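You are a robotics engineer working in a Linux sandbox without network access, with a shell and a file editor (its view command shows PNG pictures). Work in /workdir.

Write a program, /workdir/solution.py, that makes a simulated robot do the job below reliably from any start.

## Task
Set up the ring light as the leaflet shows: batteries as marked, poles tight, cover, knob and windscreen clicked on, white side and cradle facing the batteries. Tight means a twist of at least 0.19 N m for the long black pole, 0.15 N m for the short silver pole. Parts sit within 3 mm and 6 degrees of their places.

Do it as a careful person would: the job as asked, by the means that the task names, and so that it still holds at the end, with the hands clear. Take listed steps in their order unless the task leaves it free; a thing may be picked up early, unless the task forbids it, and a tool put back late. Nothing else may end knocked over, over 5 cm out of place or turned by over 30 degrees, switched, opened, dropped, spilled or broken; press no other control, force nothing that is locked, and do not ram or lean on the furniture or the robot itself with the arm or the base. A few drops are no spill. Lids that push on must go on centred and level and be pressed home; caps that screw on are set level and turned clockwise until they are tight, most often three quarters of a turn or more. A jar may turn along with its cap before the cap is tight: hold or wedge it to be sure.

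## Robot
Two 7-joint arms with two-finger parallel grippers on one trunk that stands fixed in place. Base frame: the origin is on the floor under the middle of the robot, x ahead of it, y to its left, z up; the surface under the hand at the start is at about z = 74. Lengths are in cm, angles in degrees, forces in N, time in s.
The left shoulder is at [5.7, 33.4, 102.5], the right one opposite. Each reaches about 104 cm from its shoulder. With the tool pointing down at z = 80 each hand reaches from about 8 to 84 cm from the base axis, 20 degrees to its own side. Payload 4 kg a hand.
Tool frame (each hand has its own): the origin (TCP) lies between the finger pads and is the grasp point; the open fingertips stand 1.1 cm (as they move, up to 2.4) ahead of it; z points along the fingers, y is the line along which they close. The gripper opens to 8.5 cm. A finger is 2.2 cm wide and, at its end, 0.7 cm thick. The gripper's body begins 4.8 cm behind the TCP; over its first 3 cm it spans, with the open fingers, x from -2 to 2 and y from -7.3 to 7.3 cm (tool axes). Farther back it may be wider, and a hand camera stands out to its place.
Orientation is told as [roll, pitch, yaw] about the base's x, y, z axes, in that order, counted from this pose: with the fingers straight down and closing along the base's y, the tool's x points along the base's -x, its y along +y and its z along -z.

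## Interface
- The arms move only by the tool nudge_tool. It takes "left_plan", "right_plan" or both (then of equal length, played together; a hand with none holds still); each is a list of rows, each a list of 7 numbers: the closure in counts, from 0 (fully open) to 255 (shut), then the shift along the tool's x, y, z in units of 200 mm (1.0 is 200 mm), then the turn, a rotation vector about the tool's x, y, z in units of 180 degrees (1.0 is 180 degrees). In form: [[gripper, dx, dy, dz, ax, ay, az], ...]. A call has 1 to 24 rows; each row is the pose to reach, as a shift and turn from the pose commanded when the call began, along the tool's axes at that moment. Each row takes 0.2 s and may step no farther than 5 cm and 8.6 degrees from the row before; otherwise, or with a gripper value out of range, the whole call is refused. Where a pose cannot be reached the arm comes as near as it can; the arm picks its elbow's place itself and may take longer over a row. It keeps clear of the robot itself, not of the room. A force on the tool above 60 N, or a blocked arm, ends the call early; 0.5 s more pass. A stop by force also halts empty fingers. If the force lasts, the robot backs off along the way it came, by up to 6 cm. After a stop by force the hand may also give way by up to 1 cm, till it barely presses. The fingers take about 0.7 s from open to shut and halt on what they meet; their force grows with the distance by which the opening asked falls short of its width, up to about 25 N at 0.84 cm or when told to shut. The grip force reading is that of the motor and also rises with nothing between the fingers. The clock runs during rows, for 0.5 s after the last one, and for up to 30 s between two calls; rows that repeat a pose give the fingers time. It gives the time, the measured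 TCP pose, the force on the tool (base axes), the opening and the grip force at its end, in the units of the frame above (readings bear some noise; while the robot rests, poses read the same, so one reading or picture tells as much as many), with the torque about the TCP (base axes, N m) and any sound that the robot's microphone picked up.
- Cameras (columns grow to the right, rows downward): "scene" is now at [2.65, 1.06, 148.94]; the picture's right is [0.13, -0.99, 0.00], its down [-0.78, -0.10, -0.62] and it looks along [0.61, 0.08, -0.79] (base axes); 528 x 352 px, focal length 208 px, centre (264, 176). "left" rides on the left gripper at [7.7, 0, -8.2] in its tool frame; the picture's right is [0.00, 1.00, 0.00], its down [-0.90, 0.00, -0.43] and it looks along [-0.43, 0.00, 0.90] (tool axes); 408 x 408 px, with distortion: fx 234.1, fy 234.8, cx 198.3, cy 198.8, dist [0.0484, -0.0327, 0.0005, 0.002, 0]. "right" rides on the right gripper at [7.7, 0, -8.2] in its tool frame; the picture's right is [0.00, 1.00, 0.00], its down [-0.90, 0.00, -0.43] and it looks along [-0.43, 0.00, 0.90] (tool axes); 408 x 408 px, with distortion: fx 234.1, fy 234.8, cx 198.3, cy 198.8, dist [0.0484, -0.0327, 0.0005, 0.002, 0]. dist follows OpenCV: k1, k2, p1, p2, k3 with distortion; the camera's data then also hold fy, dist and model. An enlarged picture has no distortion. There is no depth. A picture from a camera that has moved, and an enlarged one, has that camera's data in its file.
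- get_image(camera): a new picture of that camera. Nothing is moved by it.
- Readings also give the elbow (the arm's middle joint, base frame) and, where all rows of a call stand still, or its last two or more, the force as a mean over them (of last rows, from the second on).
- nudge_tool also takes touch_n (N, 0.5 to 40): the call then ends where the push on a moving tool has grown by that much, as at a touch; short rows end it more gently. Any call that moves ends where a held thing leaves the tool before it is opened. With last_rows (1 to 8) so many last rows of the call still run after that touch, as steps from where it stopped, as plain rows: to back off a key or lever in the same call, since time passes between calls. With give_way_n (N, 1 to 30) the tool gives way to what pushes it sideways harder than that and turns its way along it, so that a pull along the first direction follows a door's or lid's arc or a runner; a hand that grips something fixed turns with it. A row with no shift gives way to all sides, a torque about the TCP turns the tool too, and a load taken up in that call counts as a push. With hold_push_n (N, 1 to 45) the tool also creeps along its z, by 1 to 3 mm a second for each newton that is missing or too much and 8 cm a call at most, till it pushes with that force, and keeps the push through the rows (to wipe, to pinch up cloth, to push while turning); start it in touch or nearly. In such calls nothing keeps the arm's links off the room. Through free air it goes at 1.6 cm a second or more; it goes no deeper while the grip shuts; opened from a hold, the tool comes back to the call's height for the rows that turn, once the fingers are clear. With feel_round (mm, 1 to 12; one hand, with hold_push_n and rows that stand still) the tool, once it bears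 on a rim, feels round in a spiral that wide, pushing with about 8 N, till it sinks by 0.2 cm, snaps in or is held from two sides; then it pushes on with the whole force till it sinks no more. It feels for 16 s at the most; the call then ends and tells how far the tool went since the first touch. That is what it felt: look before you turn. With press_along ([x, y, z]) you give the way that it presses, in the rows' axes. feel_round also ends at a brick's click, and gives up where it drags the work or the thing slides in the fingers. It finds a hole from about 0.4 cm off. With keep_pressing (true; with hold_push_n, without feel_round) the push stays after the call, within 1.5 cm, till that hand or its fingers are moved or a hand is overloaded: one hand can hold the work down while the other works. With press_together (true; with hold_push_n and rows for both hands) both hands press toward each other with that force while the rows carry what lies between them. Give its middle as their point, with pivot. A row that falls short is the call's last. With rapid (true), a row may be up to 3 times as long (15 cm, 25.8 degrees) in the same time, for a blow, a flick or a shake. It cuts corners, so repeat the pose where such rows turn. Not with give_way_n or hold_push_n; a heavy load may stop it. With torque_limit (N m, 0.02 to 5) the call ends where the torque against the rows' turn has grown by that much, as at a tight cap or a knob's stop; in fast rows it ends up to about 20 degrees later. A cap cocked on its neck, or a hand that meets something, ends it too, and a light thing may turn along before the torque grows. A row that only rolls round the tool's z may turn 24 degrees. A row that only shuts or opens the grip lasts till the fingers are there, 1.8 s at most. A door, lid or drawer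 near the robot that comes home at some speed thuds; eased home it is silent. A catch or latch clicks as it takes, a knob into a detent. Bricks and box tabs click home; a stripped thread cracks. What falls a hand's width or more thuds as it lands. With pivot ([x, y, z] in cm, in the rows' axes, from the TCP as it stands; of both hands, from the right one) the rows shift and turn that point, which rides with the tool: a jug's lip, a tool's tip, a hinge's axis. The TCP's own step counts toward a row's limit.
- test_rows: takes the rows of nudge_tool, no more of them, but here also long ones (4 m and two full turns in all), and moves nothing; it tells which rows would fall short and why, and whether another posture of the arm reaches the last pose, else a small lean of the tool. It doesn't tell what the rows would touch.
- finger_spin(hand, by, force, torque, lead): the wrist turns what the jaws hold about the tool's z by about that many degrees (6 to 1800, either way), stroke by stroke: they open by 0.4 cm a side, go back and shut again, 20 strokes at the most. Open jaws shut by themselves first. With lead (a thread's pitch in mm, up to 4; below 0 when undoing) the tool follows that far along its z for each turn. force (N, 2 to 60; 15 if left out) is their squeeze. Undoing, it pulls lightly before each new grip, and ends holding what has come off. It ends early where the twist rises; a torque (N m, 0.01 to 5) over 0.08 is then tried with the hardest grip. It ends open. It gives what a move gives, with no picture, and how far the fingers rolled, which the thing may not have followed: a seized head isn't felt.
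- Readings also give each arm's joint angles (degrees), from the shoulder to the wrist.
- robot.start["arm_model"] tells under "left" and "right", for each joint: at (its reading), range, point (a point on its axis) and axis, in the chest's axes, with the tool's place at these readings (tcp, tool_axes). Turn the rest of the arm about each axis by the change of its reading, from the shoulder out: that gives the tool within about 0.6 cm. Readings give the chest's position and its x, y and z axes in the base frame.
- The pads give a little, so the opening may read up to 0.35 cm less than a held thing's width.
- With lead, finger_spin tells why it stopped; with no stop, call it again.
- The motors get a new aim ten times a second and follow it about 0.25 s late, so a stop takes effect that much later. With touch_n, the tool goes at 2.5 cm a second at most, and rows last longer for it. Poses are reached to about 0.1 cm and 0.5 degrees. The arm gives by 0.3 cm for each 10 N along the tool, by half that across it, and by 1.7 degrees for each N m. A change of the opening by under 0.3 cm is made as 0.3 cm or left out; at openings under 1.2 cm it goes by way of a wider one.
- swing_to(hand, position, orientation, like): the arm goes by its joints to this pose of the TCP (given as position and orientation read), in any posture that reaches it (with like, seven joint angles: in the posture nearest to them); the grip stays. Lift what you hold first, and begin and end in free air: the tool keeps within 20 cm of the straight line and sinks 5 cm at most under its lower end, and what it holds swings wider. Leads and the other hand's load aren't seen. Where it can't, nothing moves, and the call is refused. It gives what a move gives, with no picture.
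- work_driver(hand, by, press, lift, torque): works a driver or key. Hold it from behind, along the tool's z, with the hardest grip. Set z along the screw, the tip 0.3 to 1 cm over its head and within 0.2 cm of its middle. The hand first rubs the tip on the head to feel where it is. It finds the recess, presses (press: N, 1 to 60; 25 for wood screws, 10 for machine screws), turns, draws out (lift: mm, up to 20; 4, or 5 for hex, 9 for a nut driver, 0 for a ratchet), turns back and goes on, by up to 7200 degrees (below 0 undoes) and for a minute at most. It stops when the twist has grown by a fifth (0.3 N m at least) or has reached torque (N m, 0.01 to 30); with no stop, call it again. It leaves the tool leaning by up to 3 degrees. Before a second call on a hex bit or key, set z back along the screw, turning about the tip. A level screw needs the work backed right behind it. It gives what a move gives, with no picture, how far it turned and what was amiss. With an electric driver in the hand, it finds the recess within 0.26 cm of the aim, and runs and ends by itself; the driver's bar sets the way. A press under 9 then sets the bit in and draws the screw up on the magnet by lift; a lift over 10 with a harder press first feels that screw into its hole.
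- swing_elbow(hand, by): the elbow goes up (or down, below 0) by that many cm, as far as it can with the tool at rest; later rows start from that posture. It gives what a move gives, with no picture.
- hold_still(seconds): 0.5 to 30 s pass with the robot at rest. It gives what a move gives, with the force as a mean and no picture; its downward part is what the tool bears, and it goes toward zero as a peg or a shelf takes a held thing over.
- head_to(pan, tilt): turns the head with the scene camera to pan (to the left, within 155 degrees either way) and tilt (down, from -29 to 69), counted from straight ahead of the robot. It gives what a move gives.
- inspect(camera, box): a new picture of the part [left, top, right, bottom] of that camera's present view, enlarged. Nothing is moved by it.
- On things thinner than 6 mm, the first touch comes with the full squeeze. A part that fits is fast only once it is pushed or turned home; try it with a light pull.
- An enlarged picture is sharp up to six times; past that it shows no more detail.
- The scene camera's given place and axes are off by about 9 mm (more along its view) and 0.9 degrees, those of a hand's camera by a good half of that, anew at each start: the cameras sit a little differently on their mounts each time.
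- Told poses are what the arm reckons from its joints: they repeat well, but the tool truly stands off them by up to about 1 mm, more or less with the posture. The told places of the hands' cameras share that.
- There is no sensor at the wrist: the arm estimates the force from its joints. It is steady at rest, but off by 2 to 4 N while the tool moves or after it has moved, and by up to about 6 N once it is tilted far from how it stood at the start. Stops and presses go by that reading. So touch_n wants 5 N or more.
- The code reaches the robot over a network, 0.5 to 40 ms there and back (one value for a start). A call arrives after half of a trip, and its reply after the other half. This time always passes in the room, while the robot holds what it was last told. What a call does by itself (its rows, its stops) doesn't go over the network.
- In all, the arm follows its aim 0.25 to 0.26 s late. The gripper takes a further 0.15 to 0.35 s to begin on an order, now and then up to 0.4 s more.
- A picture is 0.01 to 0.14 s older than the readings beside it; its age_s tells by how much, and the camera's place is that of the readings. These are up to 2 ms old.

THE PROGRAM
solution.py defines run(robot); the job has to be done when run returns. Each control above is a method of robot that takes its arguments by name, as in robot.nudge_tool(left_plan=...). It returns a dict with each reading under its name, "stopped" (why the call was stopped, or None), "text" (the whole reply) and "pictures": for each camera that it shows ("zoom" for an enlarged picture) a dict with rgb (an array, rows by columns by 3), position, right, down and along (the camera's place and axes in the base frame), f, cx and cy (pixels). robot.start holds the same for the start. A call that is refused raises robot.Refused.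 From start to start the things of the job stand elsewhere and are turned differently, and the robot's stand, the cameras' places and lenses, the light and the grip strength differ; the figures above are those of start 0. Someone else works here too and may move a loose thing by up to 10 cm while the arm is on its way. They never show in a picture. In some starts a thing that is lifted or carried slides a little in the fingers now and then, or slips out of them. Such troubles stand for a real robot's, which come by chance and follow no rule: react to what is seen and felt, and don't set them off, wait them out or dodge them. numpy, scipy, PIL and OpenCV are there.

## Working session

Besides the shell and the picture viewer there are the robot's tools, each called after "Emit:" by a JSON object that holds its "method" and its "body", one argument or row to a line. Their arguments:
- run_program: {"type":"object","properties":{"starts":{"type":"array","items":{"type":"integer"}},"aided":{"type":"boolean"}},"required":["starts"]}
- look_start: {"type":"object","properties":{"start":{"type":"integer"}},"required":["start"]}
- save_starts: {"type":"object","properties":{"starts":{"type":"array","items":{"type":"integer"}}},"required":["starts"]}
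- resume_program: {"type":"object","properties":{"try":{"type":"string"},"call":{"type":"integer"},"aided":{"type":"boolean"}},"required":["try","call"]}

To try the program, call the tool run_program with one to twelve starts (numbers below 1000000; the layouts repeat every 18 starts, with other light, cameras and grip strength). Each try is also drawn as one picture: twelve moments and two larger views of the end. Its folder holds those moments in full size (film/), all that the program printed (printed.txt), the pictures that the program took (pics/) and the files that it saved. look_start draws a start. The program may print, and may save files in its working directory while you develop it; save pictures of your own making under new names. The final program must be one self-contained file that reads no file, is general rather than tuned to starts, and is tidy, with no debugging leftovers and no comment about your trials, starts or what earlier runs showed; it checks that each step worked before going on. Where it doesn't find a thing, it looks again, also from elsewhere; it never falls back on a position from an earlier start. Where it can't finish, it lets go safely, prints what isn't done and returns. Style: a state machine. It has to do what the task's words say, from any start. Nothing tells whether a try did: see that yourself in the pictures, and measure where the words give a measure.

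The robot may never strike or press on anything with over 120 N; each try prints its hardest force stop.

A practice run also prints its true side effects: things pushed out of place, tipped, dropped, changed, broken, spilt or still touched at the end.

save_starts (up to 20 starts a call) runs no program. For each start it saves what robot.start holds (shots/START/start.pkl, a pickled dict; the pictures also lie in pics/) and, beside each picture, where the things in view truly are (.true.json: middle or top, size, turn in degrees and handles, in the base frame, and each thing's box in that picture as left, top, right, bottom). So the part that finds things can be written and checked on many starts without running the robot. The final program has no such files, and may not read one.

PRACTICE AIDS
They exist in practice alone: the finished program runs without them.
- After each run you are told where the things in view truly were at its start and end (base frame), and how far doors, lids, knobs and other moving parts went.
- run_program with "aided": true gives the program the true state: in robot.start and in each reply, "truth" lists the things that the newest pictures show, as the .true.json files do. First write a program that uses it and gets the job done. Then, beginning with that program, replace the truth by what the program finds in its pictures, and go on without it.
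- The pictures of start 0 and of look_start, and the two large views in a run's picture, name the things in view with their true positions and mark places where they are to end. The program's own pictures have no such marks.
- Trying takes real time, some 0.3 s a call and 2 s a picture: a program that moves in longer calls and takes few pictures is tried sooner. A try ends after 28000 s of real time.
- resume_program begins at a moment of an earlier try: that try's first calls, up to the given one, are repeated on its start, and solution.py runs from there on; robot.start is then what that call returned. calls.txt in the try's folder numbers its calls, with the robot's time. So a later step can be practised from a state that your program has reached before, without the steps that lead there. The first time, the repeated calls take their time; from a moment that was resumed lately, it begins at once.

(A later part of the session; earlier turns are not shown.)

```bash
cd /workdir && cat src/f_scene.py src/g_motion.py
```

```text
# ----------------------------------------------------------------------------- keeping track of things

# The things are looked for in this order: what is found hides no later thing's edges by mistake.
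KIT = ('foot', 'board', 'board', 'ring', 'cradle', 'crossbar', 'cover', 'windscreen', 'knob',
       'battery', 'battery', 'battery', 'black pole', 'microphone', 'silver pole')
DRAB = ('crossbar', 'black pole', 'microphone', 'silver pole')
MICROPHONE_PEG = Shape(SHAPES['microphone'].solids[-1])
STILL_THERE = 0.22
SNUG = (0.06, 0.06, 0.04, 0.7, 0.7, 2.5)
PINCHED = (0.4, 0.04, 0.4, 0.7, 4.0, 1.0)


def least_credit(name):
    return 0.42 if name in DRAB else 0.3


def rolled(body, views, others):
    """A microphone's pose, turned about its axis so that the square peg fits the views."""
    def backing(pose):
        return support(Body('peg', MICROPHONE_PEG, pose), views, [*others, body.at(pose)])[0]

    if body.name != 'microphone':
        return body.pose
    best = body.at(max((body.pose @ turn(angle * EZ) for angle in range(-45, 45, 5)), key=backing))
    fit({best: stiffness((0.05, 0.05, 0.05, 0.3, 0.3, 5), best.pose[:3, :3])}, views, others, NARROWING[-3:])
    return best.pose


class Scene:
    """Where the things are, as last seen; a thing that isn't found has no pose."""

    def __init__(self):
        self.things = [Body(name, SHAPES[name]) for name in KIT]
        self.foot, self.fixtures = self.things[0], []
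        self.mounted, self.skews = {}, {}
        self.polarity = {step: 0.0 for step in STEPS if step.name == 'battery'}

    @property
    def found(self):
        return [thing for thing in self.things if thing.pose is not None]

    @property
    def missing(self):
        return [thing for thing in self.things if thing.pose is None]

    @property
    def loose(self):
        return [thing for thing in self.found if thing.name not in SUPPORTS and thing not in self.mounted.values()]

    def named(self, *names):
        return [body for body in self.around() if body.name in names]

    def around(self, part=None):
        """Everything that is known to be in the way, apart from one part."""
        return [body for body in (*self.found, *self.fixtures) if body is not part]

    def seat(self, step):
        """The pose in which a step's part belongs."""
        for earlier, part in self.mounted.items():
            if earlier.name == step.parent:
                return part.pose @ invert(earlier.seat) @ step.seat
        pose = self.foot.pose @ step.seat
        if self.polarity.get(step, 0) < 0:
            return turned_about(pose, apply(pose, SHAPES[step.name].centre), 180 * EZ)
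        return pose

    def mount(self, step, part):
        self.mounted[step] = part
        self.note_skews([step])

    def note_skews(self, steps):
        """Keeps how far mounted parts are turned in their seats, and centres all of them there."""
        for step, part in self.mounted.items():
            seat = self.seat(step)
            if step in steps and step.name in SYMMETRY:
                self.skews[step] = turn_of(invert(seat) @ respun(part.name, part.pose, seat))[2]
            part.pose = seat @ turn(self.skews.get(step, 0) * EZ)

    def forget(self, thing):
        for lost in (thing, *(self.mounted.values() if thing is self.foot else ())):
            lost.pose = None

    def review(self, views):
        """Forgets the things that are seen to be gone from their places; tells whether there were none."""
        count = len(self.found)
        for thing in [*self.named(*SUPPORTS), *self.loose]:
            others = self.around(thing)
            backing, samples = support(thing, views, others)
            log('    review', thing.name, round(backing, 2), samples, quiet=backing > 0.35 or samples < 30)  # dev
            if samples >= 30 and backing < STILL_THERE:
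                nudged = thing.at(thing.pose)
                fit({nudged: stiffness(LEVEL)}, views, others, NARROWING[1:])
                if support(nudged, views, others)[0] < least_credit(thing.name):
                    log('  LOST', thing.name)  # dev
                    self.forget(thing)
        return len(self.found) == count

    def take_stock(self, views):
        """Finds what is missing, and learns from the foot and boards how the cameras sit."""
        for view in views:
            view.camera.learn_white(view.rgb)
        self.review(views)
        for thing in self.things:
            if thing.pose is None and thing not in self.mounted.values():
                self.adopt(thing, Search(thing.name, views, self.found).results(), views)
                if thing.name in SUPPORTS:
                    self.calibrate(views, (0.7, 0.6, 0.5, 0.4, *NARROWING))
        self.calibrate(views, NARROWING)
        self.place_fixtures(views)
        if self.foot.pose is not None:
            self.read_bays(views)

    def adopt(self, thing, results, views):
        """Gives a thing the best of the poses found for it; tells whether that was good enough."""
        credit, best = ranked([(0, None), *results])[0]
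        log('  adopt', thing.name, np.array([r[0] for r in results[:5]]), best and describe(best))  # dev
        if credit < least_credit(thing.name):
            self.forget(thing)
            return False
        pose = rolled(best, views, self.around(thing))
        thing.pose = pose if thing.pose is None else respun(thing.name, pose, thing.pose)
        return True

    def calibrate(self, views, scatters):
        supports = self.named(*SUPPORTS)
        if supports:
            fit({body: stiffness(LEVEL) for body in supports}, views, self.found, scatters, 'cameras')
        if self.foot in supports:
            self.note_skews([])

    def place_fixtures(self, views):
        """Finds which board bears the holders and which the racks, and bars the room behind the work."""
        boards, self.fixtures = self.named('board'), []
        for name in ('holders', 'racks')[:len(boards)]:
            options = [(Body(name, SHAPES[name], board.pose @ spin), board) for board in boards for spin in spins('board')]
            fixture, board = max(options, key=lambda option: support(option[0], views, self.found)[0])
            self.fixtures.append(fixture)
            boards.remove(board)
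        back = max((placed_balls(thing)[:, 0].max() + (8 if thing.name == 'board' else 3) for thing in self.found),
                   default=WORK_AREA[1][0])
        self.fixtures.append(Body('behind', Shape(Box((40, 160), (0, 12), 'any')), shift(back + 20, 0, TABLE_HEIGHT)))

    def read_bays(self, views):
        """Adds up, for each empty bay, how clearly its mark is orange toward the foot's +x."""
        for step in self.polarity.keys() - self.mounted.keys():
            along = np.array([-2.0, -1.6, -1.2, 1.2, 1.6, 2.0])
            middle = apply(step.seat, SHAPES['battery'].centre) * (1, 1, 0) + PLATE_TOP * EZ
            points = apply(self.foot.pose, middle + np.outer(along, EX))
            for view in views:
                tint = view.at(view.likely('orange') - view.likely('green'), view.project(points)[0])
                self.polarity[step] += np.sum(tint * np.sign(along) * view.sees(points, self.found))
        log('  polarity', np.array(list(self.polarity.values())))  # dev

    def relocate(self, part, views):
        """Finds a loose part anew, close to where it is thought to be; tells whether it is there."""
        reach = 2.5 + part.shape.radius / 4
        search = Search(part.name, views, [thing for thing in self.found if thing is not part],
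                        (part.centre[:2] - reach, part.centre[:2] + reach))
        stayed = [search.fitted(part.pose, level) for level in (True, False)]
        return self.adopt(part, [(1.08 * credit, body) for credit, body in stayed] + search.results(5), views)

    def measure_assembly(self, views):
        """Fits the foot and what is mounted on it; tells whether they are still there."""
        fit({self.foot: stiffness((0.3, 0.3, 0.005, 0.02, 0.02, 2))}, views, self.found)
        self.note_skews([])
        parts = list(self.mounted.values())
        if parts:
            fit({part: stiffness(SNUG) for part in parts}, views, self.found)
            self.note_skews(self.mounted)
        backing, samples = np.transpose([support(body, views, self.found) for body in (self.foot, *parts)])
        log('    assembly', describe(self.foot), backing, samples.astype(int), np.array(list(self.skews.values())))  # dev
        return backing @ samples >= STILL_THERE * samples.sum()

    def measure(self, part, tie, views, anchors):
        """Fits a part while each view is matched to the anchors, so that it is placed well relative to them."""
        fit({part: tie, **{anchor: stiffness(FIXED) for anchor in anchors}}, views, self.found, NARROWING[1:], 'views')
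        return support(part, views, self.found)[0]

    def measure_held(self, part, tool, views, anchors):
        """Fits a part that may have slid or turned between the fingers; tells how well the views bear it out."""
        tie, others, options = stiffness(PINCHED, tool[:3, :3]), self.around(part), []
        slips = [np.zeros(6)] + [size * np.array(way) for size in (-2, -1, 1, 2) for way in (
            (0.7, 0, 0, 0, 0, 0), (0, 0, 0.7, 0, 0, 0), (0, 0, 0, 0, min(15, 60 / part.shape.radius), 0))]
        for slip in slips:
            guess = part.at(tool @ nudge(slip) @ invert(tool) @ part.pose)
            fit({guess: tie}, views, others)
            distance, angle = apart(guess.pose, part.pose, part.shape.centre)
            doubt = 0.06 * slip.any() + 0.03 * distance + 0.002 * angle
            options.append((support(guess, views, others)[0] - doubt, guess))
        first = options[0][0]  # dev
        part.pose = ranked(options)[0][1].pose
        log('    slips %.2f best %.2f' % (first, ranked(options)[0][0]))  # dev
        return self.measure(part, tie, views, anchors)


# ----------------------------------------------------------------------------- moving without collisions

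LEAST_GAP = 0.04
BULK_MARGIN = 0.4
CRUISE_HEIGHT = TABLE_HEIGHT + 13
SPINE_RADII = np.array([6.0, 10.4, 9.0] + [6.0] * 7)


@functools.lru_cache(maxsize=256)
def padded_hand(opening):
    """The hand's balls, with a margin on all but the fingers."""
    balls = hand_balls(opening).copy()
    balls[balls[:, 3] > 0.9, 3] += BULK_MARGIN
    return balls


def clearance(bodies, poses, balls, most=1.0, floor=TABLE_HEIGHT):
    """Per pose: the least gap between the balls that ride with it and the bodies or the floor."""
    if len(poses) > 600:
        return np.concatenate([clearance(bodies, half, balls, most, floor) for half in np.array_split(poses, 2)])
    points = (balls[:, :3] @ poses[:, :3, :3].transpose(0, 2, 1) + poses[:, None, :3, 3]).reshape(-1, 3)
    radii = np.tile(balls[:, 3], len(poses))
    gaps = np.minimum(points[:, 2] - radii - floor, most)
    low, high = (np.ascontiguousarray(points.T + side * (radii + most)) for side in (-1, 1))
    for body in bodies:
        corners = apply(body.pose, np.where(CORNERS < 0, body.shape.low, body.shape.high))[:, :, None]
        near = np.flatnonzero(np.all((high > corners.min(axis=0)) & (low < corners.max(axis=0)), axis=0))
        local = apply(invert(body.pose), points[near])
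        for solid in body.shape.solids if len(near) else ():
            close = local[:, 2] - radii[near] < solid.pose[2, 3] + np.abs(solid.pose[2, :3]) @ solid.half + most
            index = near[close]
            gaps[index] = np.minimum(gaps[index], solid.distance(local[close]) - radii[index])
    return gaps.reshape(len(poses), len(balls)).min(axis=1)


def path_over(arm, start, goal, vias):
    """Closely spaced poses from start over some points to goal; the hand turns between the first and last."""
    ends = arm.drawn_in(np.array([frame(start[:3, :3], vias[0]), frame(goal[:3, :3], vias[-1])]))
    points = np.array([start[:3, 3], *vias, goal[:3, 3]])
    legs = length(np.diff(points, axis=0)) + 1e-3
    shares = np.array([0, 0, *np.cumsum(legs[1:-1]) / legs[1:-1].sum(), 1])
    first, last = arm.postures(ends)
    wrist_turn = np.abs(last - first).sum()
    effort = np.cumsum([0, *np.maximum(legs / 0.9, np.diff(shares) * wrist_turn / 2.5)])
    samples = np.linspace(0, effort[-1], int(effort[-1]) + 2)
    poses = np.tile(np.eye(4), (len(samples), 1, 1))
    poses[:, :3, 3] = np.column_stack([np.interp(samples, effort, column) for column in points.T])
    poses[:, :3, :3] = tool_axes(first + np.outer(np.interp(samples, effort, shares), last - first))
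    return arm.eased(poses)


def detours(start, goal, cruise):
    """Lists of points to pass between two poses, the most direct first."""
    a, b = start[:3, 3], goal[:3, 3]
    heights = [cruise + rise for rise in (0, 5, 10, 16, 24, -5)]
    if length((b - a)[:2]) < 7 and apart(start, goal)[1] < 50:
        heights.insert(0, max(a[2], b[2]))
    for bow, height in itertools.product((0, 10, 20), heights):
        first, last = (np.maximum(point, (-np.inf, -np.inf, height)) for point in (a, b))
        yield [first, (first + last) / 2 - bow * EX, last]
    dice = np.random.default_rng(0)
    for _ in range(40):
        yield [np.append(point[:2] + dice.normal(0, 6, 2), dice.choice(heights)) for point in (a, b)]


def spine(arm, poses):
    """Per pose: points along the hand and the forearm."""
    bearing, _, fore = np.radians(arm.postures(poses)[:, :3]).T
    wrist = arm.shoulder + arm.wrist_offsets(poses)
    along = np.column_stack([np.sin(fore) * np.cos(bearing), np.sin(fore) * np.sin(bearing), np.cos(fore)])
    return np.vstack([np.linspace(poses[:, :3, 3], wrist, 5), np.linspace(wrist, wrist - arm.fore * along, 5)])


def arm_gaps(arm, poses, other, other_pose):
    """Per pose: the gap between an arm and the other arm, which stands at a pose of its own."""
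    distances = length(spine(arm, poses)[:, :, None] - spine(other, other_pose[None])[:, 0])
    return (distances - SPINE_RADII - SPINE_RADII[:, None, None]).min(axis=(0, 2))


def routes(arm, start, goal, bodies, balls, other=None):
    """Yields free routes as poses one row apart, roomy ones first; rows are short where it is narrow."""
    hang = max((balls[:, 3] - balls[:, :3] @ pose[2, :3]).max() for pose in (start, goal))
    narrow = []
    for vias in detours(start, goal, CRUISE_HEIGHT + hang):
        poses = path_over(arm, start, goal, vias)
        if np.isfinite(arm.strain(poses)[3:-1]).all():
            gaps = clearance(bodies, poses, balls, 3.0)
            if other:
                gaps = np.minimum(gaps, arm_gaps(arm, poses, other, other.pose))
            easing = 0.1 * np.arange(len(poses)) - 0.3
            if np.all(gaps > np.minimum(1.8, np.minimum(gaps[0] + easing, gaps[-1] + easing[::-1]))):
                yield paced(poses, gaps)
            elif gaps.min() > min(0.35, gaps[0] - 0.05, gaps[-1] - 0.05):
                narrow.append((gaps.min() - np.maximum(1.8 - gaps, 0).sum() / 20, paced(poses, gaps)))
    yield from (route for _, route in ranked(narrow))


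def paced(poses, gaps):
    kept = [0]
    for index in range(1, len(poses) - 1):
        step = invert(poses[kept[-1]]) @ poses[index + 1]
        allowed = np.clip(1.5 * gaps[max(kept[-1] - 2, 0):index + 5].min(), 1, ROW_SHIFT)
        if length(step[:3, 3]) > allowed or np.trace(step) < 2 + 2 * np.cos(np.radians(ROW_TURN)):
            kept.append(index)
    return poses[[*kept[1:], -1]]


def way_out(arm, pose, width, part, bodies):
    """The roomiest opening and poses by which the hand gets clear of a part that it holds; None if there is none."""
    along = apply(invert(pose), placed_balls(part)[:, :3])
    depth = fingertip(width) + 1.8 - along[np.abs(along[:, 0]) < 2.2, 2].min(initial=fingertip(width))
    back, options = -pose[:3, 2], []
    for bother, way in enumerate((back, unit(back + EZ), EZ, back + pose[:3, 0] / 2, back - pose[:3, 0] / 2)):
        poses = arm.drawn_in(np.array([pose, *line(pose, shift(*depth * way) @ pose, 0.7, ROW_TURN)]))
        if np.isfinite(arm.strain(poses[1:])).all():
            for gap in (1.1, 0.8, 0.55, 0.4, 0.3, 2.0, 3.0) if width else (0,):
                opening = round(min(width + 2 * gap, WIDE_OPEN), 1)
                gaps = clearance([*bodies, part] if width else bodies, poses, padded_hand(opening))
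                if gaps.min() > -0.1 and gaps[1:].min() > 0:
                    options.append((min(gaps[1:].min(), 0.9) - 0.04 * gap - 0.1 * bother, (opening, poses)))
        if options and ranked(options)[0][0] > 0.25:
            break
    return ranked(options)[0][1] if options else None
```

```bash
cd /workdir && cat src/h_grips.py
```

```text
# ----------------------------------------------------------------------------- choosing grips

def ring_pinches():
    for angle in np.arange(-112.5, 113, 22.5):
        outward = turn(angle * EY)[:3, 2]
        point, lever = RING_FACE[:3, 3] + 6.7 * outward, 0.8 * abs(outward[0])
        for side in (-1, 1):
            yield point, side * EY, 2.2, lever
            if angle % 45 == 0:
                yield point, side * outward, 2.65, lever + 2


# Where a part may be pinched: the point, the line of closing, the width there and how poor a hold it is.
PINCHES = {
    'foot': [((*POST, 5.6), side * axis, 1.34, 0) for axis in (EX, EY) for side in (-1, 1)],
    'battery': [((0, 0, 2.5), EY, 1.4, 0), ((0, 0, 1.0), EY, 1.4, 1.2), ((0, 0, 4.0), EY, 1.4, 1.2),
                ((0, 0, 2.5), EZ, 5.0, 1), ((0, 0, 2.5), -EZ, 5.0, 1)],
    'cover': [((0, 0, 2.65), EX, 1.2, 0), ((0, 0, 2.65), EY, 4.3, 0.8), ((0, 0, 1.2), EX, 6.8, 1.5)],
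    'knob': [((0, 0, 1.2), EY, 2.4, 0), ((0, 0, 0.9), EZ, 1.8, 1), ((0, 0, 0.9), -EZ, 1.8, 1)],
    'crossbar': [((0, 0, 1.15), EY, 2.8, 0)] + [((x, 0, 0.75), axis, width, 1.5) for x in (-3.0, 3.0)
                                                for axis, width in ((EY, 1.15), (EZ, 1.0), (-EZ, 1.0))],
    'black pole': [((0, 0, 5.5), EY, 2.5, 0.1), ((0, 0, 3.5), EY, 2.5, 0)],
    'silver pole': [((0, 0, 3.9), EY, 2.5, 0.1), ((0, 0, 2.5), EY, 2.5, 0)],
    'microphone': [((0, 0, z), turn(angle * EZ)[:3, 1], 2.1, 0) for z in (3.6, 5.2) for angle in range(0, 90, 15)],
    'cradle': [((0, 0.45, 7.6), side * axis, width, flaw)
               for axis, width, flaw in ((EY, 0.6, 0), (EX, 3.1, 0.8)) for side in (-1, 1)],
    'windscreen': [((0, 0, 1.7), EY, 3.4, 0)],
    'ring': list(ring_pinches()),
}
# How far the fingertips reach past the pinched point and sit beside it, and how poor a hold that is.
BITES = [(reach, beside, flaw + 2 * beside ** 2) for reach, flaw in ((1.7, 0), (0.95, 0.2), (0.53, 0.7))
         for beside in (0, -0.5, 0.5, -0.8, 0.8)]
REGRIP_COST = 2.5


@functools.cache
def grips(name):
    """The tool poses, in a part's own axes, at which the hand fits round it; their widths and flaws."""
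    part, found = Body(name, SHAPES[name], frame()), []
    for point, closing, width, flaw in PINCHES[name]:
        approach = -EX if abs(closing[2]) > 0.99 else unit(np.cross(np.cross(closing, -EZ), closing))
        pinch = frame_along(approach, np.cross(closing, approach), point)
        tilts = range(0, 360, 360 if abs(closing[2]) > 0.99 and name not in SYMMETRY else 15)
        options = [(pinch @ turn(tilt * EY) @ shift(beside, 0, reach - fingertip(width)), width, flaw + poor)
                   for tilt in tilts for reach, beside, poor in BITES]
        gaps = clearance([part], np.array([option[0] for option in options]), hand_balls(width + 0.6), floor=-99)
        found += itertools.compress(options, gaps > 0.12)
    return tuple(np.array(column) for column in zip(*found))


def screwing_poses(pole):
    return frame(TOOL_DOWN, apply(pole.pose, PINCHES[pole.name][0][0])) @ spins(pole.name)


def pose_costs(arms, bodies, poses, openings, lift=0.0):
    """Per arm and tool pose: how awkward and cramped it is; infinite if the hand can't come, lift or leave."""
    costs = np.full((len(arms), len(poses)), np.inf)
    index = np.flatnonzero(poses[:, 2, 2] < 0.3)
    for cost, arm in zip(costs, arms if len(index) else ()):
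        cost[index] = np.maximum(arm.strain(poses[index]), arm.strain(shift(z=lift) @ poses[index]))
    tilt = angle_between(poses[:, :3, 2], -EZ)
    costs += tilt / 70 + 4 * ramp(tilt, 62, 105)
    for rise, back in ((0, 0), (0.5, 0), (lift, 0), (0, 2.5), (0, 5)):
        for opening in np.unique(openings):
            index = np.flatnonzero(np.isfinite(costs).any(axis=0) & (openings == opening))
            gaps = clearance(bodies, shift(z=rise) @ poses[index] @ shift(z=-back), padded_hand(opening), 0.8)
            costs[:, index] += np.where(gaps > LEAST_GAP, (rise + back > 0) * ramp(gaps, 0.8, 0) ** 2, np.inf)
    return costs


class Holds:
    """All ways to hold a part that is at some pose: the tool poses by grip and spin, and their costs by arm."""

    def __init__(self, arms, bodies, part, lift, wanted=True):
        grip_poses, widths, _ = grips(part.name)
        pose = part.pose if part.name in SYMMETRY else frame_along(part.pose[:3, 2], EZ + EX / 99, part.pose[:3, 3])
        self.part, self.lift = part, lift
        self.poses = pose @ spins(part.name) @ grip_poses[:, None]
        self.costs = np.full((len(arms), *self.poses.shape[:2]), np.inf)
        wanted, count = np.broadcast_to(wanted, len(widths)), self.poses.shape[1]
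        self.costs[:, wanted] = pose_costs(arms, bodies, self.poses[wanted].reshape(-1, 4, 4),
                                           np.repeat(widths[wanted] + 0.6, count), lift).reshape(len(arms), -1, count)

    @property
    def usable(self):
        return np.isfinite(self.costs).any(axis=(0, 2))


def transfer_costs(source, target):
    """Per arm and grip: the cost of taking a part from one pose to another."""
    return source.costs.min(axis=2) + target.costs.min(axis=2) + grips(source.part.name)[2]


@dataclasses.dataclass
class Transfer:
    """One arm picks a part up and puts it down, in its seat (final) or somewhere on the way there."""
    arm: Arm
    part: Body
    width: float
    grip: np.ndarray  # the tool's pose in the axes of the part as it lies
    lift: float
    target: np.ndarray
    hover: float
    held: np.ndarray  # the part's pose in the tool's axes, spun as it is to be put down
    cost: float
    final: bool = False

    @property
    def placing(self):
        """The tool's pose when the part is at its target."""
        return self.target @ invert(self.held)


def cheapest(*transfers):
    return min(filter(None, transfers), key=lambda transfer: transfer.cost, default=None)


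class Planner:
    """Finds transfers that bring parts to their seats; whim is noise on the costs, to vary a retry."""

    def __init__(self, arms, bodies, whim=0.0):
        self.arms, self.bodies, self.whim = arms, bodies, whim

    def around(self, part):
        return [body for body in self.bodies if body is not part]

    def holds(self, part, pose, lift, wanted=True):
        return Holds(self.arms, self.around(part), part.at(pose), lift, wanted)

    def has_grip(self, arm, part, pose, width, least_gap=-0.1):
        """Whether the hand can be at a pose round a part."""
        gap = clearance(self.around(part), pose[None], hand_balls(width + 0.5))[0]
        log('    has_grip gap %.2f' % gap, arm.strain(pose[None]), quiet=least_gap == -0.2 or gap > 0.1 and arm.strain(pose[None])[0] < 9)  # dev
        return gap > least_gap and apart(arm.drawn_in(pose[None])[0], pose)[0] < 0.35

    def handiest(self, part, poses, width, flaws=0.0):
        """The arm and, of some tool poses at a part, the one that is the least trouble."""
        bodies = self.around(part)
        costs = pose_costs(self.arms, bodies, poses, np.full(len(poses), width + 0.6)) + flaws
        costs += self.whim * np.random.default_rng().random(costs.shape)
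        for number, index in np.argwhere(np.isfinite(costs))[np.argsort(costs[np.isfinite(costs)])][:20]:
            if way_out(self.arms[number], poses[index], width, part, bodies):
                return self.arms[number], poses[index]
        raise Setback(f'neither hand gets to the {part.name}')

    def foot_shift(self, foot):
        """The way by which the foot has to be drawn nearer for a hand to get above its poles; None if not at all."""
        top = next(step for step in reversed(STEPS) if step.twist)
        pose = shift(z=top.proud) @ screwing_poses(Body(top.name, SHAPES[top.name], foot.pose @ top.seat))[0]

        def overreach(way):
            return min(length(arm.wrist_offsets(shift(*way) @ pose)) - arm.span for arm in self.arms)

        def bother(way):
            poses = line(foot.pose, shift(*way) @ foot.pose, 1.0, ROW_TURN)
            gap = clearance(self.around(foot), poses, foot.shape.balls, 0.5, floor=0).min()
            return 8 * max(overreach(way), -0.2) + overreach(way) - 3 * gap + 2 * max(length(way) - 4.5, 0)

        if overreach(np.zeros(3)) < 0.05:
            return None
        return min((-distance * turn(angle * EZ)[:3, 0] for distance in np.arange(1, 12, 0.5)
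                    for angle in range(-30, 31, 10)), key=bother)

    def transfer(self, part, source, target):
        """The cheapest transfer between two poses whose ways are all free."""
        bodies, (_, widths, _) = self.around(part), grips(part.name)
        whims = self.whim * np.random.default_rng().random((len(self.arms), len(widths)))
        for _ in range(12):
            costs = transfer_costs(source, target) + whims
            number, grip = np.unravel_index(costs.argmin(), costs.shape)
            if np.isinf(costs[number, grip]):
                break
            arm, ends = self.arms[number], []
            for holds in (source, target):
                spin = holds.costs[number, grip].argmin()
                if way_out(arm, holds.poses[grip, spin], widths[grip], holds.part, bodies):
                    ends.append(holds.poses[grip, spin])
                else:
                    holds.costs[number][resembles(holds.poses, holds.poses[grip, spin])] += 1.5
            if len(ends) == 2:
                held = invert(ends[1]) @ target.part.pose
                balls = np.vstack([padded_hand(widths[grip]), placed_balls(part.at(held))])
                start, goal = (shift(z=holds.lift) @ end for holds, end in zip((source, target), ends))
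                if next(routes(arm, start, goal, bodies, balls), None) is not None:
                    return Transfer(arm, part, widths[grip], invert(part.pose) @ ends[0], source.lift,
                                    target.part.pose, target.lift, held, costs[number, grip])
                for holds, end in zip((source, target), ends):
                    holds.costs[number][resembles(holds.poses, end)] += 1.5
        return None

    def resting_poses(self, part):
        """Groups of poses in which a part could be put down for a while, the handiest group first."""
        bodies, yaws = self.around(part), [turn(angle * EZ) for angle in range(0, 360, 45)]
        if part.name in HOLDERS:
            return [[body.pose @ shift(*at, BOARD_TOP) @ yaw for yaw in yaws[::2 if part.name == 'cradle' else 1]]
                    for body in bodies if body.name == 'holders' for at in HOLDERS[part.name]]
        boards = [body for body in bodies if body.name == 'board']
        grid = [(x, y, BOARD_TOP) for x in spread(BOARD_SIZE[0] / 2 - 3, 1.5) for y in spread(BOARD_SIZE[1] / 2 - 3, 1.5)]
        spots = np.vstack([apply(board.pose, grid) for board in boards])
        room = np.min([body.distance(spots + height * EZ) - height / 5 for body in bodies if body not in boards
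                       for height in (0.5, 5, 10)], axis=0)
        merit = np.minimum(room, 6) - np.max([length(spots - arm.shoulder) for arm in self.arms], axis=0) / 6
        groups = []
        for _ in range(4):
            spot = spots[merit.argmax()]
            merit -= 5 * ramp(length(spots - spot), 20, 0)
            poses = []
            for up in stances(part.name)[0]:
                stance = invert(frame_along(up, EX)) @ shift(*-part.shape.centre)
                balls = placed_balls(part.at(stance))
                poses += [shift(*spot + (balls[:, 3] - balls[:, 2]).max() * EZ) @ yaw @ stance
                          for yaw in yaws[:1 if part.name not in SYMMETRY and abs(up[2]) > 0.99 else 8]
                          if up[2] > -0.5 and not (up[2] > 0.5 and part.name in ('battery', 'microphone'))]
            groups.append(poses)
        return groups

    def has_room(self, part, pose):
        others = [body for body in self.around(part)
                  if body.name != 'board' and not (body.name == 'holders' and part.name in HOLDERS)]
        return clearance(others, pose[None], part.shape.balls)[0] > 0.7

    def staged(self, part, source, onward):
        """A transfer to the resting pose for which its own cost and the onward cost add up to the least."""
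        options = []
        for group in self.resting_poses(part) if source.usable.any() else ():
            for pose in (pose for pose in group if self.has_room(part, pose)):
                later = onward(pose) + REGRIP_COST
                if np.isfinite(later):
                    rest = self.holds(part, pose, source.lift, source.usable)
                    options.append((-transfer_costs(source, rest).min() - later, rest, later))
            if options and -ranked(options)[0][0] < source.costs.min() + REGRIP_COST + 4.5:
                break
        for _, rest, later in ranked(options)[:5]:
            transfer = self.transfer(part, source, rest)
            if transfer:
                return dataclasses.replace(transfer, cost=transfer.cost + later)
        return None

    def source(self, part):
        return self.holds(part, part.pose, 2.8 if part.name in HOLDERS else 1.8)

    def bring(self, part, goal, hover):
        """The next transfer on a part's way to its seat."""
        source, seat = self.source(part), self.holds(part, goal, hover)

        def onward(pose):
            righting = 20 if pose[2, 2] > part.pose[2, 2] + 0.5 else np.inf
            return min(transfer_costs(self.holds(part, pose, source.lift, seat.usable), seat).min(), righting)

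        direct = self.transfer(part, source, seat)
        direct = direct and dataclasses.replace(direct, final=True)
        if not seat.usable.any() or direct and direct.cost < source.costs.min() + seat.costs.min() + 4:
            return direct
        return cheapest(direct, self.staged(part, source, onward))

    def set_aside(self, part, place):
        """A transfer that takes a part well away from a place and from the foot."""
        foot = next(body for body in self.bodies if body.name == 'foot')

        def onward(pose):
            if length((part.at(pose).centre - place)[:2]) < length((part.centre - place)[:2]) + 5:
                return np.inf
            return 3 * ramp(part.at(pose).distance(apply(foot.pose, (*POST, 12))), 22, 10) + 1 - pose[2, 2]

        return self.staged(part, self.source(part), onward)

    def next_transfer(self, part, goal, hover, loose):
        """The part's next transfer, or that of another loose part that is in its way or would be shut in by it."""
        best, seated = self.bring(part, goal, hover), part.at(goal)
        others = [other for other in loose if other is not part]
        for place in (part.centre, seated.centre):
            for _, other in ranked((-other.distance(place), other) for other in others)[:2]:
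                if (not best or best.cost > 7) and other.distance(place) < 16:
                    freed = Planner(self.arms, self.around(other)).bring(part, goal, hover)
                    aside = freed and self.set_aside(other, place)
                    best = cheapest(best, aside and dataclasses.replace(aside, cost=aside.cost + freed.cost))
        for other in others if best and best.final else ():
            if seated.distance(other.centre) < 8:
                later = Planner(self.arms, [*self.around(part), seated]).source(other).costs.min()
                if later > self.source(other).costs.min() + 2:
                    return self.set_aside(other, seated.centre) or best
        return best


def resembles(poses, pose):
    """Per pose: whether it is turned by less than 10 degrees from the given one."""
    return np.einsum('...ij,ij->...', poses[..., :3, :3], pose[:3, :3]) > 1 + 2 * np.cos(np.radians(10))
```

```bash
cd /workdir && cat src/d_view.py
```

```text
# ----------------------------------------------------------------------------- pictures

# For each colour: its ln(red / green) and ln(blue / green), their spread, and the
# brightness (white is 1) at which it is ruled out and at which it is fully likely.
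COLOURS = {
    'green': ((-0.55, -0.36), 0.20, (0.05, 0.15)),
    'orange': ((0.55, -0.72), 0.19, (0.15, 0.30)),
    'red': ((0.95, -0.27), 0.28, (0.15, 0.30)),
    'yellow': ((0.28, -1.50), 0.40, (0.20, 0.40)),
    'teal': ((-0.90, 0.00), 0.27, (0.05, 0.15)),
    'wood': ((0.175, -0.33), 0.09, (0.15, 0.35)),
    'grey': ((0.00, 0.07), 0.04, (0.25, 0.45)),
    'white': ((0.00, 0.00), 0.15, (0.35, 0.55)),
    'dark': ((0.02, -0.03), 0.17, (0.72, 0.42)),
    'metal': ((0.05, -0.10), 0.50, (0.10, 0.40)),
}
DIRECTIONS = 8


class Camera:
    """What is learnt of a camera: how far it sits off its told place, and how it shows white."""

    def __init__(self, name):
        self.name, self.error, self.whites = name, np.zeros(6), []

    def learn_white(self, rgb):
        pixels = rgb[::4, ::4].reshape(-1, 3) + 4.0
        tint = length(np.log(pixels[:, [0, 2]] / pixels[:, 1:2]))
        pale = pixels[(tint < 0.2) & (pixels[:, 1] > 100) & (pixels.max(axis=1) < 250)]
        if len(pale) > 500:
            self.whites.append(np.median(pale / pale[:, 1:2], axis=0) * np.median(pale[:, 1]))

    @property
    def white(self):
        return np.median(self.whites, axis=0) if self.whites else np.full(3, 175.0)


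def told_pose(name, picture, arms):
    """A camera's pose as the robot tells it, with z along its view and x to the picture's right."""
    if name in arms:
        return arms[name].pose @ CAMERA_MOUNT
    return frame_along(picture['along'], picture['right'], picture['position'])


class View:
    """An enlarged (so undistorted) picture, and how the robot stood when it was taken."""

    def __init__(self, camera, picture, arms):
        self.camera, self.rgb, self.f = camera, picture['rgb'], float(picture['f'])
        self.middle = np.array([picture['cx'], picture['cy']]) - 0.5
        self.size = np.array(self.rgb.shape[1::-1])
        self.offset, self.maps = np.zeros(6), {}
        self.balls = np.vstack([arm.balls() for arm in arms.values()])
        self.told = told_pose(camera.name, picture, arms)

    @property
    def pose(self):
        return self.told @ nudge(self.camera.error + self.offset)

    def project(self, points):
        """The pixels of points and their depths."""
        local = apply(invert(self.pose), points)
        return local[..., :2] / np.maximum(local[..., 2:], 0.1) * self.f + self.middle, local[..., 2]

    def contains(self, pixels, border=3):
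        return np.all((pixels > border) & (pixels < self.size - 1 - border), axis=-1)

    def at(self, image, pixels):
        index = np.clip(np.rint(pixels), 0, self.size - 1).astype(int)
        return image[index[..., 1], index[..., 0]]

    def sees(self, points, bodies=()):
        """Per point: whether it is in the picture and hidden neither by the robot nor by the bodies."""
        pixels, depth = self.project(points)
        seen = self.contains(pixels) & (depth > 2) & (depth < self.at(self.robot_depth, pixels))
        eye = self.pose[:3, 3]
        for body in bodies:
            if seen.any():
                seen[seen] = ~body.hides(points[seen] + 0.3 * unit(eye - points[seen]), eye, 0.03)
        return seen

    def robot_depth(self):
        """Per pixel: the depth at which the robot itself is in the way."""
        depth = np.full(self.rgb.shape[:2], 1e3, np.float32)
        centres, radii = apply(invert(self.pose), self.balls[:, :3]), self.balls[:, 3] + 0.1
        angles = np.pi * spread(1.0, 0.14)
        for index in np.argsort(-centres[:, 2]):
            centre, radius = centres[index], radii[index]
            if centre[2] > 0.5 and length(centre) > radius + 1:
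                across, shrink = unit(np.cross(centre, EX)), 1 - (radius / length(centre)) ** 2
                circle = np.outer(np.cos(angles), across) + np.outer(np.sin(angles), np.cross(unit(centre), across))
                rim = centre * shrink + radius * np.sqrt(shrink) * circle
                pixels = rim[:, :2] / np.maximum(rim[:, 2:], 0.3) * self.f + self.middle
                cv2.fillConvexPoly(depth, np.clip(np.rint(pixels), -9000, 9000).astype(np.int32),
                                   float(centre[2] - radius))
        return depth

    def tone(self):
        return cv2.GaussianBlur(np.sqrt(self.rgb + np.float32(10)), (0, 0), 0.8)

    def likely(self, colour):
        """Per pixel: how well it matches a colour, from 0 to 1."""
        if colour not in self.maps and colour in COLOURS:
            centre, scatter, brightness = COLOURS[colour]
            rgb = (self.tone ** 2 - 6) / self.camera.white.astype(np.float32)
            miss = sum((np.log(rgb[..., channel] / rgb[..., 1]) - value) ** 2
                       for channel, value in zip((0, 2), centre))
            self.maps[colour] = np.exp(-0.5 * miss / scatter ** 2) * ramp(rgb.max(axis=2), *brightness)
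        return self.maps.get(colour, np.broadcast_to(np.float32(1), self.rgb.shape[:2]))

    def edge_maps(self, reach):
        """Per direction and pixel: how clear an edge lies within reach pixels, from 0 to 255."""
        if reach not in self.maps:
            dx, dy = (cv2.Sobel(self.tone, -1, *order, scale=1 / 8) for order in ((1, 0), (0, 1)))
            xx, xy, yy = dot(dx, dx), dot(dx, dy), dot(dy, dy)
            angles = np.pi * np.arange(DIRECTIONS, dtype=np.float32) / DIRECTIONS
            slopes = np.array([np.sqrt(np.abs(c * c * xx + 2 * c * s * xy + s * s * yy))
                               for c, s in zip(np.cos(angles), np.sin(angles))])
            across = np.maximum(slopes - np.roll(slopes, DIRECTIONS // 2, axis=0) - 0.03, 0)
            disc = cv2.getStructuringElement(cv2.MORPH_ELLIPSE, (2 * reach - 1,) * 2)
            self.maps[reach] = np.array([
                cv2.GaussianBlur(cv2.dilate((255 * edge / (edge + 0.12)).astype(np.uint8), disc), (0, 0), reach / 2)
                for edge in across])
        return self.maps[reach]

    def busy(self):
        """Per pixel: how many edges lie around it, from 0 to 1."""
        return self.edge_maps(6).mean(axis=0) / 160

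    def nearest_edges(self, pixels, normals, scatter):
        """Per sample: how far along its normal the picture's edge lies, and how sure that is."""
        steps = np.arange(-int(3 * scatter + 3), int(3 * scatter + 4))
        spots = (pixels[:, None] + steps[:, None] * normals[:, None]).astype(np.float32)
        along = (normals[:, None, ::-1] * (-1.5, 1.5)).astype(np.float32)
        profile = sum(cv2.remap(self.tone, spots + side * along, None, cv2.INTER_LINEAR,
                                borderMode=cv2.BORDER_REPLICATE) for side in (-1, 0, 1)) / 3
        slope = length(profile[:, 2:] - profile[:, :-2]) / 2
        before, here, after = slope[:, :-2], slope[:, 1:-1], slope[:, 2:]
        peak = (here >= before) & (here > after) & (here > 0.08)
        offset = steps[2:-2] + np.where(peak, (before - after) / np.minimum(before - 2 * here + after, -1e-6) / 2, 0)
        weight = peak * here ** 2 / (here ** 2 + 0.09) * np.exp(-0.5 * (offset / scatter) ** 2)
        total = weight.sum(axis=1)
        return (weight * offset).sum(axis=1) / (total + 1e-9), total / (total + 0.2)


class Eyes:
    """Takes enlarged pictures with the head's and the hands' cameras."""

    def __init__(self, link, arms):
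        self.link, self.arms, self.lenses = link, arms, link.robot.start['pictures']
        self.cameras = {name: Camera(name) for name in ('scene', *arms)}
        eye, along = (np.array(self.lenses['scene'][key]) for key in ('position', 'along'))
        self.gaze = eye + along * (TABLE_HEIGHT - eye[2]) / along[2]

    def shoot(self, name, box):
        reply = self.link.call('inspect', camera=name, box=[int(round(value)) for value in box])
        return View(self.cameras[name], reply['pictures']['zoom'], self.arms)

    def wide(self, name):
        return self.shoot(name, (0, 0, *self.lenses[name]['rgb'].shape[1::-1]))

    def zoomed(self, point, radius, names=None):
        """Views of a ball, one from each camera that faces it."""
        views = []
        for name in names or self.cameras:
            lens = self.lenses[name]
            local = apply(invert(told_pose(name, lens, self.arms)), point)
            size, scale = np.array(lens['rgb'].shape[1::-1]), lens['f'] / max(local[2], 0.1)
            pixel = local[:2] * scale + (lens['cx'], lens['cy'])
            if np.all(np.abs(pixel - size / 2) < 0.55 * size):
                half = size * np.clip(radius * scale / size[1], 1 / 12, 1 / 2)
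                middle = np.clip(pixel, half, size - half)
                views.append(self.shoot(name, (*middle - half, *middle + half)))
        return views

    def overview(self):
        """The head's views of the left and right half of the work."""
        return [view for side in SIDES.values()
                for view in self.zoomed((60, self.gaze[1] + 24 * side, TABLE_HEIGHT + 2), 23, ['scene'])]


# ----------------------------------------------------------------------------- fitting shapes to edges

# How far a pose may stray in a fit: along and about the axes, as standard deviations.
FREE = (1.0, 1.0, 1.0, 15, 15, 15)
LEVEL = (1.0, 1.0, 0.02, 0.1, 0.1, 15)
FIXED = (1e-3,) * 6
MOUNT_SLACK = (0.5, 0.5, 0.7, 0.7, 0.7, 0.7)
VIEW_SLACK = {'cameras': (0.03, 0.03, 0.03, 0.06, 0.06, 0.06), 'views': (0.08, 0.08, 0.08, 0.15, 0.15, 0.15)}
NARROWING = (0.35, 0.25, 0.18, 0.12, 0.08, 0.05, 0.04)


class Sighting:
    """The edges of one body that one view shows."""

    def __init__(self, body, view, others=()):
        self.body, self.view = body, view
        index, points, normals, outline = body.shape.visible_edges(apply(invert(body.pose), view.pose[:3, 3]))
        seen = view.sees(apply(body.pose, points), [other for other in others if other is not body])
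        self.points, self.normals = points[seen], normals[seen]
        self.tangents, self.colours = body.shape.rows[index[seen], 3:6], body.shape.colours[index[seen]]
        self.votes = outline[seen] * np.where(body.shape.kinds[index[seen]] == 'mouth', 3, 1)

    def measure(self, scatter):
        """Per sample: the edge's miss in pixels, its weight, and its gradients by body and camera pose."""
        view, camera = self.view, self.view.pose
        relative = invert(camera) @ self.body.pose
        local = apply(relative, self.points)
        across = np.cross(local, self.tangents @ relative[:3, :3].T)
        scale = view.f / local[:, 2:]
        gradient = across / length(across[:, :2])[:, None] * scale
        miss, sure = view.nearest_edges(local[:, :2] * scale + view.middle, unit(across[:, :2]),
                                        max(0.9, scatter * scale.mean()))
        placed = gradient @ camera[:3, :3].T
        lever = apply(self.body.pose, self.points) - self.body.centre
        return (miss, sure, np.hstack([placed, np.radians(np.cross(lever, placed))]),
                -np.hstack([gradient, np.radians(np.cross(local, gradient))]), max(0.8, 0.035 * scale.mean()))

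    def agreement(self):
        """Per outline sample: how well the picture bears it out with an edge and the right colour."""
        miss, sure, _, _, noise = self.measure(0.06)
        inside = self.view.project(apply(self.body.pose, self.points - 0.27 * self.normals))[0]
        colour = np.zeros(len(miss))
        for name in set(self.colours):
            colour[self.colours == name] = self.view.at(self.view.likely(name), inside[self.colours == name])
        edge = np.minimum(sure / 0.7, 1) * np.exp(-0.25 * (miss / noise) ** 2)
        return np.repeat(edge * (0.3 + 0.7 * colour), self.votes)


def sightings(bodies, views, others):
    found = [Sighting(body, view, others) for body in bodies for view in views if within_view(body, view)]
    return [sighting for sighting in found if len(sighting.points) > 4]


def within_view(body, view):
    pixel, depth = view.project(body.centre)
    return depth > 3 and view.contains(pixel, -view.f * body.shape.radius / depth)


def support(body, views, others=()):
    """How well the views bear out a body's pose, from 0 to 1, and on how many edge samples that rests."""
    votes = np.concatenate([[], *[sighting.agreement() for sighting in sightings([body], views, others)]])
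    return votes.sum() / (len(votes) + 4), len(votes)


def stiffness(slack, axes=np.eye(3)):
    """The information matrix of a slack that is given along some axes."""
    both = np.kron(np.eye(2), axes)
    return both @ np.diag(1 / np.square(slack)) @ both.T


def fit(priors, views, others=(), scatters=NARROWING, adjust=None):
    """Moves bodies onto the edges in the views.

    priors maps each body to the stiffness that ties it to its present pose. With adjust='views'
    each view's pose is fitted as well, and with adjust='cameras' mainly the cameras' mounts.
    """
    cameras = list(dict.fromkeys(view.camera for view in views)) if adjust == 'cameras' else []
    free = [*priors, *(views if adjust else ()), *cameras]
    slots = {thing: np.arange(6) + 6 * number for number, thing in enumerate(free)}
    strayed = {body: np.zeros(6) for body in priors}
    for number, scatter in enumerate(scatters):
        if number % 3 == 0:
            seen = sightings(priors, views, dict.fromkeys([*priors, *others]))
        normal, target = np.zeros((6 * len(free),) * 2), np.zeros(6 * len(free))
        for sighting in seen:
            miss, sure, by_body, by_camera, noise = sighting.measure(scatter)
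            terms = [(slots[thing], gradient) for thing, gradient in (
                (sighting.body, by_body), (sighting.view, by_camera), (sighting.view.camera, by_camera))
                if thing in slots]
            columns, gradients = np.concatenate([t[0] for t in terms]), np.hstack([t[1] for t in terms])
            weighted = gradients.T * sure / (3 * noise ** 2)
            normal[np.ix_(columns, columns)] += weighted @ gradients
            target[columns] += weighted @ miss
        ties = [(body, priors[body], strayed[body]) for body in priors]
        ties += [(view, stiffness(VIEW_SLACK[adjust]), view.offset) for view in views if adjust]
        ties += [(camera, stiffness(MOUNT_SLACK), camera.error) for camera in cameras]
        for thing, tie, state in ties:
            normal[np.ix_(slots[thing], slots[thing])] += tie
            target[slots[thing]] -= tie @ state
        step = np.linalg.solve(normal, target)
        for thing, _, state in ties:
            state += step[slots[thing]]
        for body in priors:
            change = step[slots[body]]
            body.pose = shift(*change[:3]) @ turned_about(body.pose, body.centre, change[3:])
```

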